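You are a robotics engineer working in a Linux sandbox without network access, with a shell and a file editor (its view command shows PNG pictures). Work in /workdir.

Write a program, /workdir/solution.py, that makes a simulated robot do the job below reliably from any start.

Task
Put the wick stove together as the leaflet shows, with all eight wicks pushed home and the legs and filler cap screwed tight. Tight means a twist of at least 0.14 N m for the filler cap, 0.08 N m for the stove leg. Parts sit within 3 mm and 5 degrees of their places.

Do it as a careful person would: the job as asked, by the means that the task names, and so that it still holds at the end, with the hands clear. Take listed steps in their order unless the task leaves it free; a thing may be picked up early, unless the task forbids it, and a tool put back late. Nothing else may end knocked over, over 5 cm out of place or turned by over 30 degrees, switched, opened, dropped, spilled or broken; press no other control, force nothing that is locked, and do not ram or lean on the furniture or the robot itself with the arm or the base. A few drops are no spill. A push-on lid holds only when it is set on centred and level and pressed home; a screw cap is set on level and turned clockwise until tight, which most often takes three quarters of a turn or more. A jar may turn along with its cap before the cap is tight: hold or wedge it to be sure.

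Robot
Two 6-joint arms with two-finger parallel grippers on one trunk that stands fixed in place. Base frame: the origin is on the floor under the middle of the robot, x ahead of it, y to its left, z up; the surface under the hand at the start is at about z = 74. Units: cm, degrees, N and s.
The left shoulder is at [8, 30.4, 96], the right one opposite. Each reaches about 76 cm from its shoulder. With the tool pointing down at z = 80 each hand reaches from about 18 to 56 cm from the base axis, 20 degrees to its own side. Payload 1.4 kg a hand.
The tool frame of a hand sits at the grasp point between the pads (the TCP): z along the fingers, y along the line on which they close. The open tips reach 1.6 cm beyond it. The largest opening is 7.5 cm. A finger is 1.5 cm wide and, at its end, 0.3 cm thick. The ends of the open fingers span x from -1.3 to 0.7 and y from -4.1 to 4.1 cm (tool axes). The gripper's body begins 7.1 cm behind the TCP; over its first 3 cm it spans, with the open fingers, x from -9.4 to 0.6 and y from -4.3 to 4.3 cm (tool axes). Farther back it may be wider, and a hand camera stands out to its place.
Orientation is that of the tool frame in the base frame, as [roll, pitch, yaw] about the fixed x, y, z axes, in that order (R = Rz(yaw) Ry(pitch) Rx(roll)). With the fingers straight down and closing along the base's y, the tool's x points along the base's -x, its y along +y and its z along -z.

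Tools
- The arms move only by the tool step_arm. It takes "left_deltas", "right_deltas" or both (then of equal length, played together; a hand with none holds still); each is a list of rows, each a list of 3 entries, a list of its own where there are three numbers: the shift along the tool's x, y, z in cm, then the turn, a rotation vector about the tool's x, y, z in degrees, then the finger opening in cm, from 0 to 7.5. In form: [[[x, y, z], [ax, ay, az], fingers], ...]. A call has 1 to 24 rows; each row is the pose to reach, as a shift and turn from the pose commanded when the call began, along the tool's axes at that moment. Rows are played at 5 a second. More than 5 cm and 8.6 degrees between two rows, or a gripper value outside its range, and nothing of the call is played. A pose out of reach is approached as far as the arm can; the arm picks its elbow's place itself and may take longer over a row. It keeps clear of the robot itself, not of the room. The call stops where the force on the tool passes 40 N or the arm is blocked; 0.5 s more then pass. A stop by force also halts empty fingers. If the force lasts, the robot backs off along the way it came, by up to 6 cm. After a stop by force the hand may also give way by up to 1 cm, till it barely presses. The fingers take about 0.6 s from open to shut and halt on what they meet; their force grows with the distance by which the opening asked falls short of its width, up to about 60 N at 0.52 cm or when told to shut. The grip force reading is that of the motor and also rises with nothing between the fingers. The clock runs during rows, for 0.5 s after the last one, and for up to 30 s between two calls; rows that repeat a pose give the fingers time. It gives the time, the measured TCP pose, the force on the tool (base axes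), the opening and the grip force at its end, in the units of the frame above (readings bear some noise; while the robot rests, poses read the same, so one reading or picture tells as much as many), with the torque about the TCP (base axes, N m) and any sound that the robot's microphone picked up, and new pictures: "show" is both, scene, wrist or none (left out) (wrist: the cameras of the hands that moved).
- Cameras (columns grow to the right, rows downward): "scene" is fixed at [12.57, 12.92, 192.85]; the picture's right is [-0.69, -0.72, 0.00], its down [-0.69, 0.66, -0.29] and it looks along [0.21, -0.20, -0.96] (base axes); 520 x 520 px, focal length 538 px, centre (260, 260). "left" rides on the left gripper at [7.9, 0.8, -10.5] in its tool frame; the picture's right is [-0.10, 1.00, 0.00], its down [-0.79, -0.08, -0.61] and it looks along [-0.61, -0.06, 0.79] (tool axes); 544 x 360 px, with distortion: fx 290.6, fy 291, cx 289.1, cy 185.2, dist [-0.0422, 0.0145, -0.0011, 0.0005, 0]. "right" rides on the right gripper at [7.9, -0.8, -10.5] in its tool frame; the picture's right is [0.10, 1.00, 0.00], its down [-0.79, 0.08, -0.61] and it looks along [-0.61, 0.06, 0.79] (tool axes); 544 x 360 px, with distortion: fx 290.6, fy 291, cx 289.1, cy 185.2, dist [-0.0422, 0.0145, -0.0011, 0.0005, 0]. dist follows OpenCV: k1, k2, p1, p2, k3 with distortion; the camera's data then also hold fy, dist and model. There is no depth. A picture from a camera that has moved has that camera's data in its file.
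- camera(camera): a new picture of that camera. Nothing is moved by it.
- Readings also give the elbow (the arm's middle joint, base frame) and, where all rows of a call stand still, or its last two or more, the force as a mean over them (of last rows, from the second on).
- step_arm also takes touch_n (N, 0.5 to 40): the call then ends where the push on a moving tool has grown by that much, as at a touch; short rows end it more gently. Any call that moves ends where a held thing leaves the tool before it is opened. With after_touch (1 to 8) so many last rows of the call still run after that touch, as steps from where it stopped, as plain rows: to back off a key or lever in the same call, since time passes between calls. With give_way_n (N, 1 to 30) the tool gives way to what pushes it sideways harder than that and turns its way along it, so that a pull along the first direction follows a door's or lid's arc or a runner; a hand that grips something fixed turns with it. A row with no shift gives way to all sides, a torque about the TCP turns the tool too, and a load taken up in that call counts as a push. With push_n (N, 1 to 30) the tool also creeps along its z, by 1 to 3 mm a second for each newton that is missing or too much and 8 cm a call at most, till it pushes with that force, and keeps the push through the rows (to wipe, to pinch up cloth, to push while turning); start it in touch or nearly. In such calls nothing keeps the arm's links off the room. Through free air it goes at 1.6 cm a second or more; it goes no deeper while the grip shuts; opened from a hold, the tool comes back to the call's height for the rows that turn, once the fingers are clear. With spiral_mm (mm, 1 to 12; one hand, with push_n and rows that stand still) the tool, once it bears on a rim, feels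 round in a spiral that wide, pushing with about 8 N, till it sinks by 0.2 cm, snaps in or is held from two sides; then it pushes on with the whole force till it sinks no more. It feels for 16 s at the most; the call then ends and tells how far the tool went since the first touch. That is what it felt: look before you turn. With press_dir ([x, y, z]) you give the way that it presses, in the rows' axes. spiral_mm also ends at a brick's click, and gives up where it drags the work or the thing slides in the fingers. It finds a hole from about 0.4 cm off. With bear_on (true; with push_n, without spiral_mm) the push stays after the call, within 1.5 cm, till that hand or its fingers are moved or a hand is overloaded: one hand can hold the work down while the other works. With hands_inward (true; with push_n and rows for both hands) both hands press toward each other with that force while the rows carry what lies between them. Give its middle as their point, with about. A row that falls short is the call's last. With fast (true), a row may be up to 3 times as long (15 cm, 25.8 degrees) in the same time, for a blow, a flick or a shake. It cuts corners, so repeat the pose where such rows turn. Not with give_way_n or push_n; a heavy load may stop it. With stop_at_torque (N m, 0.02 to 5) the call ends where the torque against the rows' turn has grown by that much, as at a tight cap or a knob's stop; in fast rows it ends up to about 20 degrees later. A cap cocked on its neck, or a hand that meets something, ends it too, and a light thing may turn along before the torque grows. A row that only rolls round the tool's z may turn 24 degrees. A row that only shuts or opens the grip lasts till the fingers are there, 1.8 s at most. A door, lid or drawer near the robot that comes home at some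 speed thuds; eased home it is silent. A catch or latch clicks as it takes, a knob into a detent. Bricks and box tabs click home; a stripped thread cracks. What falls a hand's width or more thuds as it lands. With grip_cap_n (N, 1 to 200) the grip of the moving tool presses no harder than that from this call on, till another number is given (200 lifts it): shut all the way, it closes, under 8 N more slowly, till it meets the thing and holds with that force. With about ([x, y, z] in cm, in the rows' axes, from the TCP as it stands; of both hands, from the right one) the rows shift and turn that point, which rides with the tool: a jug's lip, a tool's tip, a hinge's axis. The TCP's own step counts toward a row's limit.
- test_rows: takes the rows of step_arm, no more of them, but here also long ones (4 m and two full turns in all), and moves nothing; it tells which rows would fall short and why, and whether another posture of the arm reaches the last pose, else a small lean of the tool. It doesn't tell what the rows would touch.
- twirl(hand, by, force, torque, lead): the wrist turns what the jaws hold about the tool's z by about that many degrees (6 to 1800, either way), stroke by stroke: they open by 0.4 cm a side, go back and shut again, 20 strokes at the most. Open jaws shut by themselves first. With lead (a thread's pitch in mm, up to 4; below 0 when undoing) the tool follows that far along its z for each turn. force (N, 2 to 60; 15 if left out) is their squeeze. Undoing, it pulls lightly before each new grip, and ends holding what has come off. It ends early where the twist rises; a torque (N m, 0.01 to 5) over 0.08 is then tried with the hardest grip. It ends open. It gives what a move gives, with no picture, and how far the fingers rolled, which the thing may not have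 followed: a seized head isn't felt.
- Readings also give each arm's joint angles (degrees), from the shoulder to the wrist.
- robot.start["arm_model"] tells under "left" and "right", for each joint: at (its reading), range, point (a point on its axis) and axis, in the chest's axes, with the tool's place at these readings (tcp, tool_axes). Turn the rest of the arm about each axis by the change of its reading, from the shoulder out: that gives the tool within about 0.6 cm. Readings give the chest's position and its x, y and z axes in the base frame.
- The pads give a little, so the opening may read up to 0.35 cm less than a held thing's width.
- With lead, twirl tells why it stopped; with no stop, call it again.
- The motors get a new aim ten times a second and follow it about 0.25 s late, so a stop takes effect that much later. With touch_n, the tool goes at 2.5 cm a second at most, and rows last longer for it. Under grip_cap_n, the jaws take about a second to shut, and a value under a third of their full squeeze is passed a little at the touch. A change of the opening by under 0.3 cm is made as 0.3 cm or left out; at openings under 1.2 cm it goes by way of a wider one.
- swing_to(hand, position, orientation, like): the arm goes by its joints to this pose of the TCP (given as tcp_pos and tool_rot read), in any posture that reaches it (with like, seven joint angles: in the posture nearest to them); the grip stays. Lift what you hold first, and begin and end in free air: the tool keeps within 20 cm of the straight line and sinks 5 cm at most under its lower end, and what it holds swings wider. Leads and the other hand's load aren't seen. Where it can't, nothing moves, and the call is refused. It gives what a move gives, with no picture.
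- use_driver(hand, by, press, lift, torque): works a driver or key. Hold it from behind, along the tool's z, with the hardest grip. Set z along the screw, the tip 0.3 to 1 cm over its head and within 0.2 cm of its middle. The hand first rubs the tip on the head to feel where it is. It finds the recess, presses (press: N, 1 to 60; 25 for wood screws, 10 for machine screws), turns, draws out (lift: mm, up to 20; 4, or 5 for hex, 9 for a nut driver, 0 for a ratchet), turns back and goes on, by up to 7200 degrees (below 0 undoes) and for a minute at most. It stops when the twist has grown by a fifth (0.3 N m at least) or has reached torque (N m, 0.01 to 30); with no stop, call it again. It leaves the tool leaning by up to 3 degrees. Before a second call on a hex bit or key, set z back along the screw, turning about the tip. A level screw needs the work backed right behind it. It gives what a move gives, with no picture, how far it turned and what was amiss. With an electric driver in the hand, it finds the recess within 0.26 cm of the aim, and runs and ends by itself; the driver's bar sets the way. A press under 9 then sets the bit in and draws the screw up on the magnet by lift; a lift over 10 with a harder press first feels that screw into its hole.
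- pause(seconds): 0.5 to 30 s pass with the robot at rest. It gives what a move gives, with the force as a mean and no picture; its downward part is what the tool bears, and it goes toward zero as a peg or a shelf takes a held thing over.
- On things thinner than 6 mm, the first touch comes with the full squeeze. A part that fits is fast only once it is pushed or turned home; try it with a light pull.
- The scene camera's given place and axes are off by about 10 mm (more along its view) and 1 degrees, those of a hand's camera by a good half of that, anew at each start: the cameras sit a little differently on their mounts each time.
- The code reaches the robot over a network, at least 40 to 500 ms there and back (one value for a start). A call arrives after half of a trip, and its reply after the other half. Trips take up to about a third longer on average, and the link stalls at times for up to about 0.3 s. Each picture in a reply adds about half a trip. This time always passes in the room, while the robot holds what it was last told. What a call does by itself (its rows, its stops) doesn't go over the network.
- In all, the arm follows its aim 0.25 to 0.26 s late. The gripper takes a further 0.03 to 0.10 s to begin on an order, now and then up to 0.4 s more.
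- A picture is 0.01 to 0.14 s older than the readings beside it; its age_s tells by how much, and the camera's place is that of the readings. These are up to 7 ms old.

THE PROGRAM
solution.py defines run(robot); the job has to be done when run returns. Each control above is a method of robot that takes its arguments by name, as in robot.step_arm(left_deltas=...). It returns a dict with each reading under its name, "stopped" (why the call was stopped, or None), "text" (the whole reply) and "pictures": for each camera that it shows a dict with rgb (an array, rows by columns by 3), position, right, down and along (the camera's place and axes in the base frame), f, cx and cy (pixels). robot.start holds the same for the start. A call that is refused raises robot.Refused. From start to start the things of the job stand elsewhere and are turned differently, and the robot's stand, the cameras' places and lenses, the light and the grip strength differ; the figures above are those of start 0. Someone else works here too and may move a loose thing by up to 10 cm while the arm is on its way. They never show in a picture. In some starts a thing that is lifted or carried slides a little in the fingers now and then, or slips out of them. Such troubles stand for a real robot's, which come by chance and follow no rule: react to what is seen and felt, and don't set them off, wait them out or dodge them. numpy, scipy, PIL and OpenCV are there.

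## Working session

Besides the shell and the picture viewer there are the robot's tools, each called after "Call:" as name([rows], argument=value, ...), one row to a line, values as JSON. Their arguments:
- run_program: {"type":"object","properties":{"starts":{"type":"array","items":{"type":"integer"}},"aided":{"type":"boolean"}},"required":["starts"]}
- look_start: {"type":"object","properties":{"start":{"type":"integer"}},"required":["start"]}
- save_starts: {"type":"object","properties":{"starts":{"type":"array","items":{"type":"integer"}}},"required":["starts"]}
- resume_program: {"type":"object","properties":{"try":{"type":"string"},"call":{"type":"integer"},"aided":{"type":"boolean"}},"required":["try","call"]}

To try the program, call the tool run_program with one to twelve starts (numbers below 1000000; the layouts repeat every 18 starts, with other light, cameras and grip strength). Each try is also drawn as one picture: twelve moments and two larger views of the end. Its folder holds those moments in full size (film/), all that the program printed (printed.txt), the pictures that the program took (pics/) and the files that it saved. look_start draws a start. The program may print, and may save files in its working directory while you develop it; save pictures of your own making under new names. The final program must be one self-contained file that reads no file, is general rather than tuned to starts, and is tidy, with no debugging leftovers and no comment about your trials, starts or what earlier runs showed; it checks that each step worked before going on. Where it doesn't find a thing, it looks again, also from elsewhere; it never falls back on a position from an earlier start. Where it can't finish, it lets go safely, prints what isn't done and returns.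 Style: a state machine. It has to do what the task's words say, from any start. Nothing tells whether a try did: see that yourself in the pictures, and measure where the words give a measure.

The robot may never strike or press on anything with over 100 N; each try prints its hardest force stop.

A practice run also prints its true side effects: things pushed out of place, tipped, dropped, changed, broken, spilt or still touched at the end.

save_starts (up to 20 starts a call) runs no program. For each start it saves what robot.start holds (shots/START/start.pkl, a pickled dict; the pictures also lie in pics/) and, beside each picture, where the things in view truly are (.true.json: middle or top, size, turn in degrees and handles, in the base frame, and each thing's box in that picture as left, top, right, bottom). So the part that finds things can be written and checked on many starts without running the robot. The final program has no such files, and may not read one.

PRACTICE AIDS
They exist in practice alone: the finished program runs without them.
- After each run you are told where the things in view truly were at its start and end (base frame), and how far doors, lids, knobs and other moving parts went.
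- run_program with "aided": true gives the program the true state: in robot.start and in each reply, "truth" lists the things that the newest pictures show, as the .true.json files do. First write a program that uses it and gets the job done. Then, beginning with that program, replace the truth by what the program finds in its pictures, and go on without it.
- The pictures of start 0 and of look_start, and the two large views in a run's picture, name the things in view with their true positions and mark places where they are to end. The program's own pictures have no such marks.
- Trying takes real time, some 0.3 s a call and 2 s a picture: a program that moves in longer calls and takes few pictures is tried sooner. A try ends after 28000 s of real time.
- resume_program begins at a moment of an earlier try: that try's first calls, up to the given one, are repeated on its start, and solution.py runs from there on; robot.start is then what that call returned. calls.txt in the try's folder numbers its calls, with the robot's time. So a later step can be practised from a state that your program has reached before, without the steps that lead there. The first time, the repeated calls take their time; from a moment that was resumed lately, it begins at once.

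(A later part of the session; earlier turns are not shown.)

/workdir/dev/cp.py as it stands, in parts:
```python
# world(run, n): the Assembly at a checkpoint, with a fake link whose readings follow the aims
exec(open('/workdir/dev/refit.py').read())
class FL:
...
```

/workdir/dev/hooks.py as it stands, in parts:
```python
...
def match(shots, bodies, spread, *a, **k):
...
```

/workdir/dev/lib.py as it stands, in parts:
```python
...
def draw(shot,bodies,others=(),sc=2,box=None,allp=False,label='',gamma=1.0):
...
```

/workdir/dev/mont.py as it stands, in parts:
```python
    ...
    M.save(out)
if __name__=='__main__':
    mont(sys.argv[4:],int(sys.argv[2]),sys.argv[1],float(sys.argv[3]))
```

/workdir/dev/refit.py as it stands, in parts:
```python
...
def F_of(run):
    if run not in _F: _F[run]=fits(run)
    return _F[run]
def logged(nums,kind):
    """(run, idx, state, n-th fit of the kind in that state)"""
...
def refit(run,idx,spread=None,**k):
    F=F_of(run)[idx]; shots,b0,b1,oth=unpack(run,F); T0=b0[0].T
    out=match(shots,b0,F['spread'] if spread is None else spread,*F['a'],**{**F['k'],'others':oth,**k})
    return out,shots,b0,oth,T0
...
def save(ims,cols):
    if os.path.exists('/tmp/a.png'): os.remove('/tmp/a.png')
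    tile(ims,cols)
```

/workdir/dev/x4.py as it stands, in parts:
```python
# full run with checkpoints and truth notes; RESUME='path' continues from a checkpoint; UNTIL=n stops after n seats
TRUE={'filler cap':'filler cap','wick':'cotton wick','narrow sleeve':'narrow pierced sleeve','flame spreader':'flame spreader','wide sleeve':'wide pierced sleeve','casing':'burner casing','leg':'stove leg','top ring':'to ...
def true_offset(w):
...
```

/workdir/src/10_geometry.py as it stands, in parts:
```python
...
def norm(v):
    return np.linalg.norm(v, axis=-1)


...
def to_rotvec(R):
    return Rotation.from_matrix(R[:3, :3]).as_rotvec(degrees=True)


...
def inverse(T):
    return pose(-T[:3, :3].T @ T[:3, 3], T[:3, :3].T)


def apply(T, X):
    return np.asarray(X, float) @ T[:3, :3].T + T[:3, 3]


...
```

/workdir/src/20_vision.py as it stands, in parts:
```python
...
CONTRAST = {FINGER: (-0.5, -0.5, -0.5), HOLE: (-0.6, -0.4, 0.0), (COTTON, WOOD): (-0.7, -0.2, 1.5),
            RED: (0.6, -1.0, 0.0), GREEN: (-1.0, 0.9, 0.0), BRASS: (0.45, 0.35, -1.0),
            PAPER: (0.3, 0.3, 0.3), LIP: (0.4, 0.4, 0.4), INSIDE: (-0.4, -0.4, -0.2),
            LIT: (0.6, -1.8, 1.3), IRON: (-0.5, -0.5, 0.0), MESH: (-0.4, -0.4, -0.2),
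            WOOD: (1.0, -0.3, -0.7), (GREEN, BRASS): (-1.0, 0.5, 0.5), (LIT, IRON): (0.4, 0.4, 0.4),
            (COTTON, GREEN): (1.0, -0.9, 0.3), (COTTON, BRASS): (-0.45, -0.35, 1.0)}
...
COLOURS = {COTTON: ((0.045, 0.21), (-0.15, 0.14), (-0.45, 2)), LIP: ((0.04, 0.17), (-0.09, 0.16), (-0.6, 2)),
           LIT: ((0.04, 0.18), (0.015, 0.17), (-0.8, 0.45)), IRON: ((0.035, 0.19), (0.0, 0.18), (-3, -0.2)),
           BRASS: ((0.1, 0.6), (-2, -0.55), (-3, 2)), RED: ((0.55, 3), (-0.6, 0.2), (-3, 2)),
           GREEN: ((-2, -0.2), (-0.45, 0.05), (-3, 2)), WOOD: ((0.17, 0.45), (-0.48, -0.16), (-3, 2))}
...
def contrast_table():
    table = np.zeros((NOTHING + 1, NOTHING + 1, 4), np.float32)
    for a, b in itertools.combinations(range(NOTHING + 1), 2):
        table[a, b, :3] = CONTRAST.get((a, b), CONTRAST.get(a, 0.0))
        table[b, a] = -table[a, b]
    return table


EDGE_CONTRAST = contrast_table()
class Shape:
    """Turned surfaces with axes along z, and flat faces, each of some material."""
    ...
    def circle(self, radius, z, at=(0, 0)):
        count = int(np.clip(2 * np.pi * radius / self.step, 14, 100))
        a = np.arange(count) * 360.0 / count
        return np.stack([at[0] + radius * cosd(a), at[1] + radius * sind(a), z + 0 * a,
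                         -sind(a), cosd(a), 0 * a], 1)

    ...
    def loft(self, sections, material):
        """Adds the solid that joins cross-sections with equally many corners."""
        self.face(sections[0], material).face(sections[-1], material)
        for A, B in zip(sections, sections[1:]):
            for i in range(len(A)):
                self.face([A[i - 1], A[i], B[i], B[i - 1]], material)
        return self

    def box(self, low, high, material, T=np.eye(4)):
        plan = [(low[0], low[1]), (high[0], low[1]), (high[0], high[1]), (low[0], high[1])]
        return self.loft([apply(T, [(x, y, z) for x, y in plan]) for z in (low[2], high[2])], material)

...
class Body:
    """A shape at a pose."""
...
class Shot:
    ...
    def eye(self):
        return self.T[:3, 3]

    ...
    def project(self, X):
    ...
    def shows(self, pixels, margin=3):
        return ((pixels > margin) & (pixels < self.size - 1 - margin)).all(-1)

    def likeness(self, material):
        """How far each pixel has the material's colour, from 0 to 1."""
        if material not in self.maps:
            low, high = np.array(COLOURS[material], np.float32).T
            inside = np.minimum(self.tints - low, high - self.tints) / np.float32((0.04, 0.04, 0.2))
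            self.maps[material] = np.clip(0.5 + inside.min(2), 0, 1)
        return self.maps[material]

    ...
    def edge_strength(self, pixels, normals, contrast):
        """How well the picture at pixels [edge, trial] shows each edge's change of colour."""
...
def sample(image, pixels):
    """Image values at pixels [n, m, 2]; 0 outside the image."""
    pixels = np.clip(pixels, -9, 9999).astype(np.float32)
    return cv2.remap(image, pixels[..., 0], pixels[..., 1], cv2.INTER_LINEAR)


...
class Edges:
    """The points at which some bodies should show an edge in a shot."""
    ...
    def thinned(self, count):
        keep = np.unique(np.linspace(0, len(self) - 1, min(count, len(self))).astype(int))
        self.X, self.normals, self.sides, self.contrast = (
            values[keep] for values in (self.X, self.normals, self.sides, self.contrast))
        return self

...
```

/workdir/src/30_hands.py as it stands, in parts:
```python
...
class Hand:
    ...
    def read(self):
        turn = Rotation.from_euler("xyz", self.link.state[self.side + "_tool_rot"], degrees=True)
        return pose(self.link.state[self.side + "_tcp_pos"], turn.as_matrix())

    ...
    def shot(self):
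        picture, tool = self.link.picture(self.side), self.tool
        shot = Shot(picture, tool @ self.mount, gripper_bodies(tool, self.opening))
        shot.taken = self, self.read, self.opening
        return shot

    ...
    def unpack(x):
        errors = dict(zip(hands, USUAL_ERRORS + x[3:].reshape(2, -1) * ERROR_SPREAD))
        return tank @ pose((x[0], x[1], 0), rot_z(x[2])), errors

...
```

View /tmp/a.png

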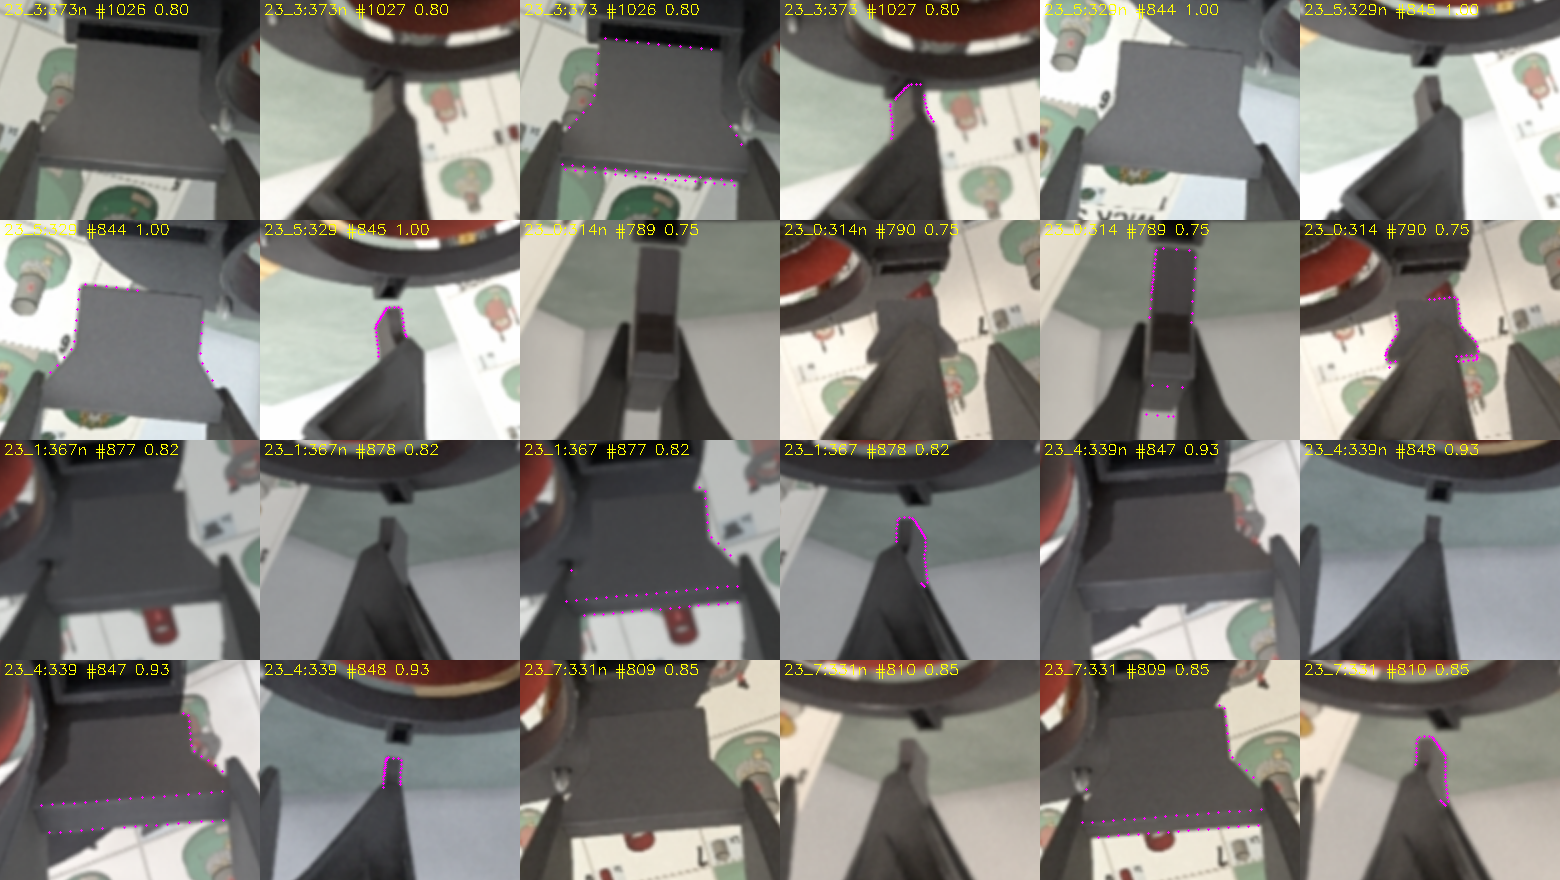

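```bash
cd /workdir && cat > /tmp/t1.py <<'E'
exec(open('/workdir/dev/refit.py').read())
L=[(r,i) for r,i,s,n in logged([23],'pan rest') if s=='fetch' and len(F_of(r)[i]['shots'])==1]
def rest2(m):
    half = [(1.5, 1.48), (2.2, 2.45), (2.2, 3.03)]
    profile = half + [(-x, z) for x, z in half[::-1]] + [(-1.5, 0), (1.5, 0)]
    return Shape(0.25).loft([[(x, y, z) for x, z in profile] for y in (-0.42, 0.42)], m)
COLOURS[MESH]=((0.035,0.19),(0.0,0.18),(-3,0.45))
def best_shift(self, reach):
    steps = np.arange(-reach, reach + 1, 2.0 if reach > 12 else 1.0)
    shifts = np.stack(np.meshgrid(steps, steps), -1).reshape(-1, 2)
    few = copy.copy(self).thinned(120); px=self.shot.project(few.X)[:, None] + shifts
    w=1/((few.normals@few.normals.T)**8).sum(1)**BAL; w/=w.sum()
    s=np.clip(few.shot.edge_strength(px, few.normals, few.contrast), -10, 25)/25
    if COL:
        side = np.diff((few.sides == MESH).astype(int))[:, 0]; step=2.5*(side[:,None]*few.normals)[:,None]; lk=self.shot.likeness(MESH)
        s=s+COL*(sample(lk,px+step)-sample(lk,px-step))
    scores=w@s
    return shifts[np.argmax(scores * (1 - 0.1 * (norm(shifts) / reach) ** 2))]
Edges.best_shift=best_shift
plain=rest2(MESH)
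def go(r,i,c,bal,col,jump=24):
    global EDGE_CONTRAST,BAL,COL
    BAL,COL=bal,col; CONTRAST[MESH]=c; EDGE_CONTRAST=contrast_table()
    F=F_of(r)[i]; shots,b0,b1,oth=unpack(r,F); T0=b0[0].T; b0[0].shape=plain
    out=match(shots,b0,F['spread'],*F['a'],**{**F['k'],'others':oth,'jump':jump}); return out,shots,b0,oth,T0
if __name__=='__main__':
  ims=[]
  for r,i in L:
    txt=[]
    for c,bal,col in (((-.5,-.5,0),0,0),((-.5,-.5,0),.7,1),((-.1,-1.1,.45),.7,1)):
        out,shots,b,oth,T0=go(r,i,c,bal,col); d=T0[:3,:3].T@(apply(b[0].T,(0,0,2))-apply(T0,(0,0,2))); txt.append(f"{out.agreement:.2f} {d[0]:5.2f} {d[1]:5.2f} {to_rotvec(out.motion)[2]:3.0f}")
    print(f"{r}:{i} {F_of(r)[i]['agreement']:.2f} |",' | '.join(txt))
    ims.append(draw(shots[0],b,oth,sc=1.5,box=(130,130),gamma=.8,label=f'{r}:{i} {out.agreement:.2f}'))
  save(ims,8)
E
python3 /tmp/t1.py
```

```text
23_0:310 0.50 | 0.92  0.06 -0.09  -3 | 0.92  0.06 -0.09  -3 | 0.90 -0.01 -0.09  -3
23_0:311 0.63 | 1.00 -0.14 -0.01   1 | 1.00 -0.14 -0.01   1 | 0.98 -0.17 -0.01   1
23_0:328 0.06 | 0.13 -0.22  1.91   1 | 0.06  0.66  0.39  -4 | 0.06  0.55  0.40  -3
23_0:329 0.00 | 0.00  0.00  0.00   0 | 0.00  0.00  0.00   0 | 0.00  0.00  0.00   0
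23_0:331 0.00 | 0.00  0.00  0.00   0 | 0.00  0.00  0.00   0 | 0.00  0.00  0.00   0
23_0:333 0.08 | 0.06  0.80  0.82  -3 | 0.07  0.80  0.88  -4 | 0.07  0.81  0.88  -5
23_0:335 0.09 | 0.33 -0.42  0.81 -17 | 0.33 -0.42  0.81 -17 | 0.33 -0.42  0.81 -17
23_1:362 0.76 | 0.40 -0.13  0.12   1 | 0.42 -0.11  0.12   1 | 0.39 -0.13  0.11   1
23_1:364 0.99 | 0.95  0.27  0.37   0 | 0.95  0.27  0.37   0 | 0.95  0.27  0.37   0
23_1:382 0.53 | 0.75 -0.40 -0.13   1 | 0.75 -0.40 -0.13   1 | 0.78 -0.41 -0.13   1
23_1:383 0.56 | 0.72  0.12 -0.09  -1 | 0.72  0.12 -0.09  -1 | 0.74  0.12 -0.09  -1
23_1:385 0.76 | 0.81  0.39 -0.10  -1 | 0.80  0.35 -0.10  -1 | 0.79  0.42 -0.10  -1
23_1:406 0.60 | 0.74 -0.16  0.00   1 | 0.74 -0.16  0.00   1 | 0.74 -0.17  0.00   1
23_1:408 0.78 | 0.48 -0.65  0.32  -2 | 0.39 -0.66  1.38   5 | 0.41 -1.39 -0.67 -10
23_1:409 0.85 | 0.44  0.02  0.03  -2 | 0.61  0.07 -1.24  -5 | 0.59  0.05 -1.21  -5
23_2:322 0.49 | 0.53 -0.75  0.53   0 | 0.53  0.19 -0.54   1 | 0.57  0.22 -0.54   1
23_2:323 0.50 | 0.58  0.19  0.13   1 | 0.59 -0.02  0.14   1 | 0.60 -0.01  0.14   1
23_2:343 0.42 | 0.66 -0.13 -0.39   1 | 0.66 -0.13 -0.39   1 | 0.66 -0.15 -0.39   1
23_2:344 0.39 | 0.71  0.28 -0.08  -3 | 0.71  0.42 -0.07  -3 | 0.69  0.27 -0.08  -3
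23_2:346 0.38 | 0.63 -0.30 -0.06  -2 | 0.66  0.11  0.01  -3 | 0.63 -0.48 -0.09  -1
23_2:348 0.35 | 0.63 -0.22  0.00  -2 | 0.61 -0.19  0.01  -2 | 0.61 -0.24  0.00  -2
23_2:350 0.41 | 0.72 -0.11 -0.16   8 | 0.78  0.05 -0.14   9 | 0.72 -0.30 -0.17   8
23_2:351 0.43 | 0.71 -0.07  0.05   5 | 0.71 -0.07  0.05   5 | 0.74  0.12  0.07   6
23_2:369 0.57 | 0.88  0.08 -0.37  -6 | 0.88  0.08 -0.37  -6 | 0.84 -0.02 -0.53   1
23_2:370 0.56 | 0.71 -0.03  0.04  -5 | 0.71 -0.01  0.04  -6 | 0.71 -0.01  0.04  -6
23_2:372 1.00 | 1.00  0.21  0.11   2 | 1.00  0.21  0.11   2 | 1.00  0.21  0.12   2
23_3:341 0.39 | 0.54 -0.09 -0.06   0 | 0.54 -0.09 -0.06   0 | 0.54 -0.09 -0.06   1
23_3:343 0.36 | 0.36  0.06  1.25   2 | 0.56  0.11 -0.01  -1 | 0.56  0.10 -0.01  -1
23_3:344 0.34 | 0.84 -0.15  0.11   0 | 0.84 -0.15  0.11   0 | 0.81 -0.23  0.10   1
23_3:347 0.59 | 0.69  0.18  0.11   0 | 0.69  0.18  0.11   0 | 0.73  0.18  0.11   0
23_3:349 0.68 | 0.73 -0.04 -0.07  -1 | 0.63 -0.01  0.08  -1 | 0.74 -0.01  0.10  -2
23_3:364 0.74 | 0.85  0.25  0.57   2 | 0.85  0.25  0.57   2 | 0.82  0.26  0.57   2
23_3:365 0.73 | 0.66  0.17  0.05   0 | 0.66  0.17  0.05   0 | 0.66  0.19  0.06  -0
23_3:367 0.98 | 1.00 -0.63  0.18   1 | 1.00 -0.63  0.18   1 | 1.00 -0.63  0.18   1
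23_4:336 0.84 | 0.77  0.19 -0.03  -1 | 0.77  0.19 -0.03  -1 | 0.77  0.19 -0.03  -1
23_4:350 0.82 | 0.80 -0.02  0.37   1 | 0.80 -0.02  0.37   1 | 0.80 -0.01  0.37   0
23_4:367 0.37 | 0.25  0.77  0.63   0 | 0.27  0.41  0.64   0 | 0.17  0.52  0.67  -1
23_4:369 0.71 | 0.47 -0.51  1.59  -1 | 0.35  0.25  0.88  -7 | 0.31  0.25  0.87  -7
23_4:370 0.73 | 0.76  0.56  0.91   1 | 0.44  0.21  0.30  -9 | 0.39  0.33  0.28  -9
23_4:372 0.80 | 0.77  0.49 -0.48   1 | 0.77  0.48 -0.48   1 | 0.77  0.48 -0.48   1
23_4:373 0.90 | 0.78 -0.00  0.00   0 | 0.78 -0.00  0.00   0 | 0.78 -0.00 -0.00   0
23_5:306 0.67 | 0.70  0.06  0.50   1 | 0.71  0.05  0.50   0 | 0.73  0.06  0.52   1
23_5:307 0.68 | 0.77  0.10 -0.11  -1 | 0.77  0.10 -0.11  -1 | 0.79  0.10 -0.10  -1
23_5:324 0.78 | 1.00 -0.23  0.02  -1 | 1.00 -0.23  0.02  -1 | 1.00 -0.23  0.02  -1
23_5:325 0.73 | 0.80  0.16 -0.25  -2 | 0.80  0.16 -0.24  -2 | 0.80  0.16 -0.23  -2
23_5:326 0.66 | 0.90 -0.17  0.18   0 | 0.90 -0.17  0.18   0 | 0.90 -0.17  0.18   0
23_5:353 0.29 | 0.57  1.98 -1.34  -5 | 0.59  2.10 -1.33  -5 | 0.57  2.11 -1.33  -5
23_5:355 0.36 | 0.44  1.04 -1.17  -6 | 0.40 -0.95 -0.11   0 | 0.45 -0.09 -0.10   1
23_7:325 0.42 | 0.49 -0.30 -0.08  -4 | 0.49 -0.30 -0.08  -4 | 0.46 -0.27 -0.08  -4
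23_7:326 0.42 | 0.53  0.12 -0.11   0 | 0.54  0.13 -0.10   0 | 0.53  0.11 -0.11   0
23_7:328 1.00 | 1.00  0.34  0.14   1 | 1.00  0.34  0.14   1 | 1.00  0.34  0.14   1
23_7:343 0.43 | 0.66 -0.15 -0.25  -3 | 0.66 -0.15 -0.25  -3 | 0.63 -0.27 -0.26  -2
23_7:344 0.40 | 0.62  0.12  0.06   1 | 0.63  0.11  0.06   1 | 0.58 -0.25  0.02   1
23_7:346 0.79 | 0.83  0.03  0.13   1 | 0.83  0.03  0.13   1 | 0.83  0.03  0.13   1
23_7:367 0.60 | 0.45  0.23 -0.17   4 | 0.50  0.28  0.15  -1 | 0.44  0.28  0.15  -0
23_7:369 0.80 | 0.89 -0.23 -0.30   3 | 0.89 -0.36 -0.30   2 | 0.89 -0.36 -0.30   2
23_7:370 1.00 | 0.89 -0.13 -0.00  -0 | 0.89 -0.13 -0.00  -0 | 0.89 -0.13 -0.00  -0
```

View /tmp/a.png

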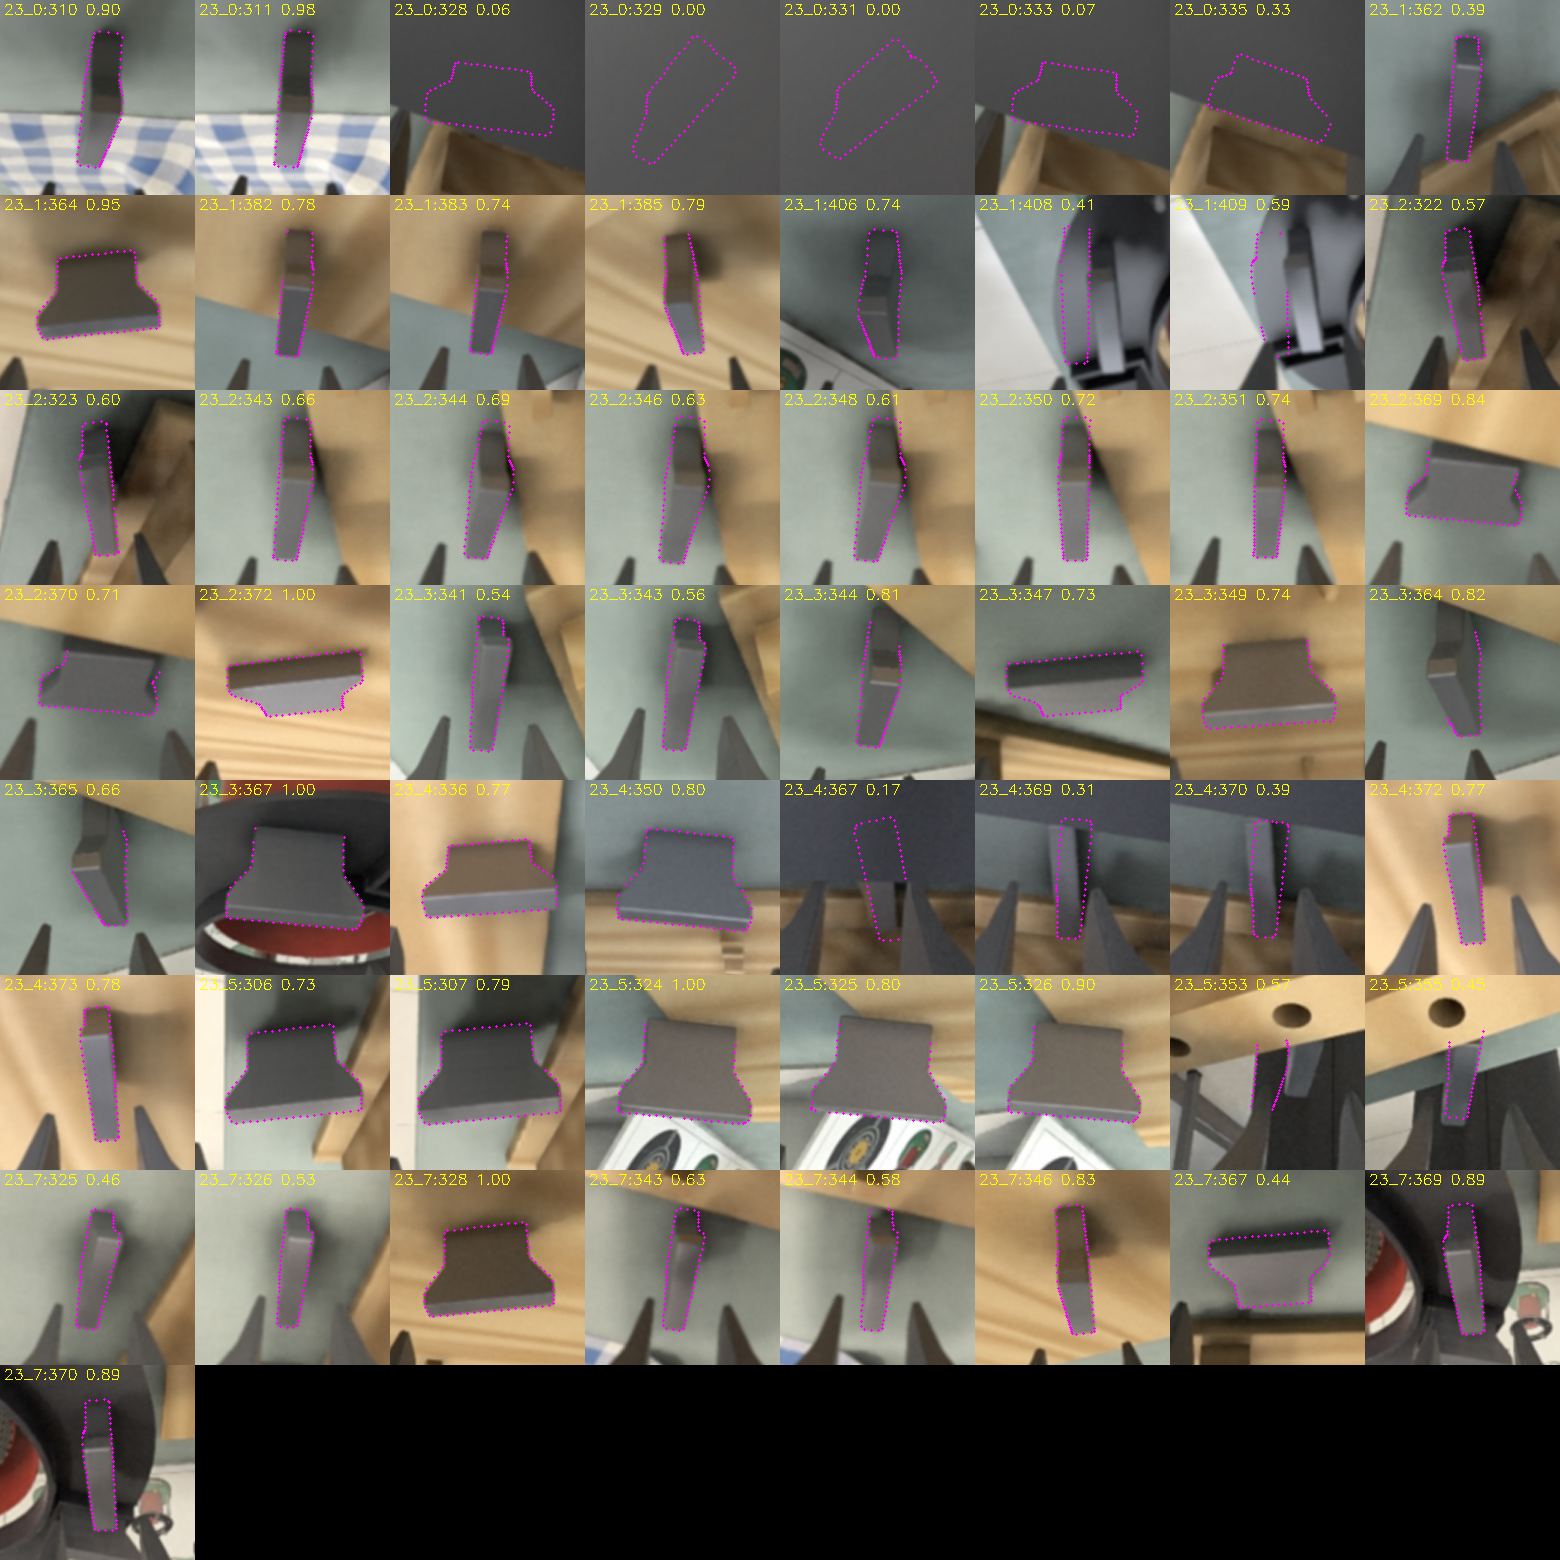

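```bash
cd /workdir && cat > /tmp/t2.py <<'E'
exec(open('/workdir/dev/refit.py').read())
bad={'23_0:328','23_0:329','23_0:331','23_0:333','23_0:335','23_1:408','23_1:409','23_4:367','23_4:369','23_4:370','23_5:353','23_5:355','23_3:343'}
L=[(r,i) for r,i,s,n in logged([23],'pan rest') if s=='fetch' and len(F_of(r)[i]['shots'])==1 and f'{r}:{i}' not in bad]
D=[(F_of(r)[i],unpack(r,F_of(r)[i])) for r,i in L]
def rest2(t=.42,a=1.5,b=2.2,h=3.03,z1=1.48,z2=2.45):
    half = [(a, z1), (b, z2), (b, h)]
    profile = half + [(-x, z) for x, z in half[::-1]] + [(-a, 0), (a, 0)]
    return Shape(0.25).loft([[(x, y, z) for x, z in profile] for y in (-t, t)], IRON)
for k in [{},dict(t=.40),dict(t=.38),dict(t=.36),dict(t=.39,h=2.97),dict(t=.39,b=2.15),dict(t=.39,a=1.45)]:
    sh=rest2(**k); A=[]
    for F,(shots,b0,b1,oth) in D:
        A.append(match(shots,[Body(sh,b0[0].T)],F['spread'],*F['a'],**{**F['k'],'others':oth}).agreement)
    print(k,np.mean(A).round(3),np.sort(A)[:8])
E
python3 /tmp/t2.py
```

```text
{} 0.716 [0.   0.   0.4  0.47 0.49 0.54 0.54 0.57]
{'t': 0.4} 0.701 [0.   0.   0.39 0.44 0.47 0.52 0.52 0.52]
{'t': 0.38} 0.676 [0.   0.   0.36 0.4  0.4  0.43 0.44 0.44]
{'t': 0.36} 0.653 [0.   0.   0.35 0.38 0.41 0.42 0.42 0.43]
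{'t': 0.39, 'h': 2.97} 0.69 [0.   0.   0.36 0.4  0.44 0.45 0.46 0.49]
{'t': 0.39, 'b': 2.15} 0.688 [0.   0.   0.35 0.42 0.44 0.47 0.48 0.52]
{'t': 0.39, 'a': 1.45} 0.682 [0.   0.   0.37 0.42 0.46 0.46 0.47 0.53]
```

```bash
cd /workdir && cat > /tmp/t3.py <<'E'
exec(open('/workdir/dev/refit.py').read())
ims=[]
beam=Body(Shape(0.3).box((0,-43.8,81.8),(17.2,43.8,85.7),IRON),np.eye(4))
for r,i in (('23_0',328),('23_4',367),('23_4',369),('23_0',330),('23_4',368),('23_0',332)):
    shots,b0,b1,oth=unpack(r,F_of(r)[i]); s=shots[0]
    im=(255*(np.clip(s.rgb,0,255)/255)**.6).astype(np.uint8)
    for x,z,c in ((17.2,85.7,(255,0,255)),(17.2,81.8,(0,255,255))):
        X=np.array([(x,y,z) for y in np.arange(-43.8,43.8,.5)]); X=X[apply(inverse(s.T),X)[:,2]>2]
        for u in s.project(X): 
            if s.shows(u): cv2.circle(im,tuple(u.astype(int)),1,c,-1)
    ims.append(im); print(s.eye)
save(ims,3)
E
python3 /tmp/t3.py
```

```text
[ 14.97 -42.01  89.51]
[ 14.38 -24.67  90.2 ]
[ 14.96 -21.75  91.29]
[ 23.19  -7.92 102.85]
[ 22.88 -51.31  90.09]
[ 30.61 -15.61  91.71]
```

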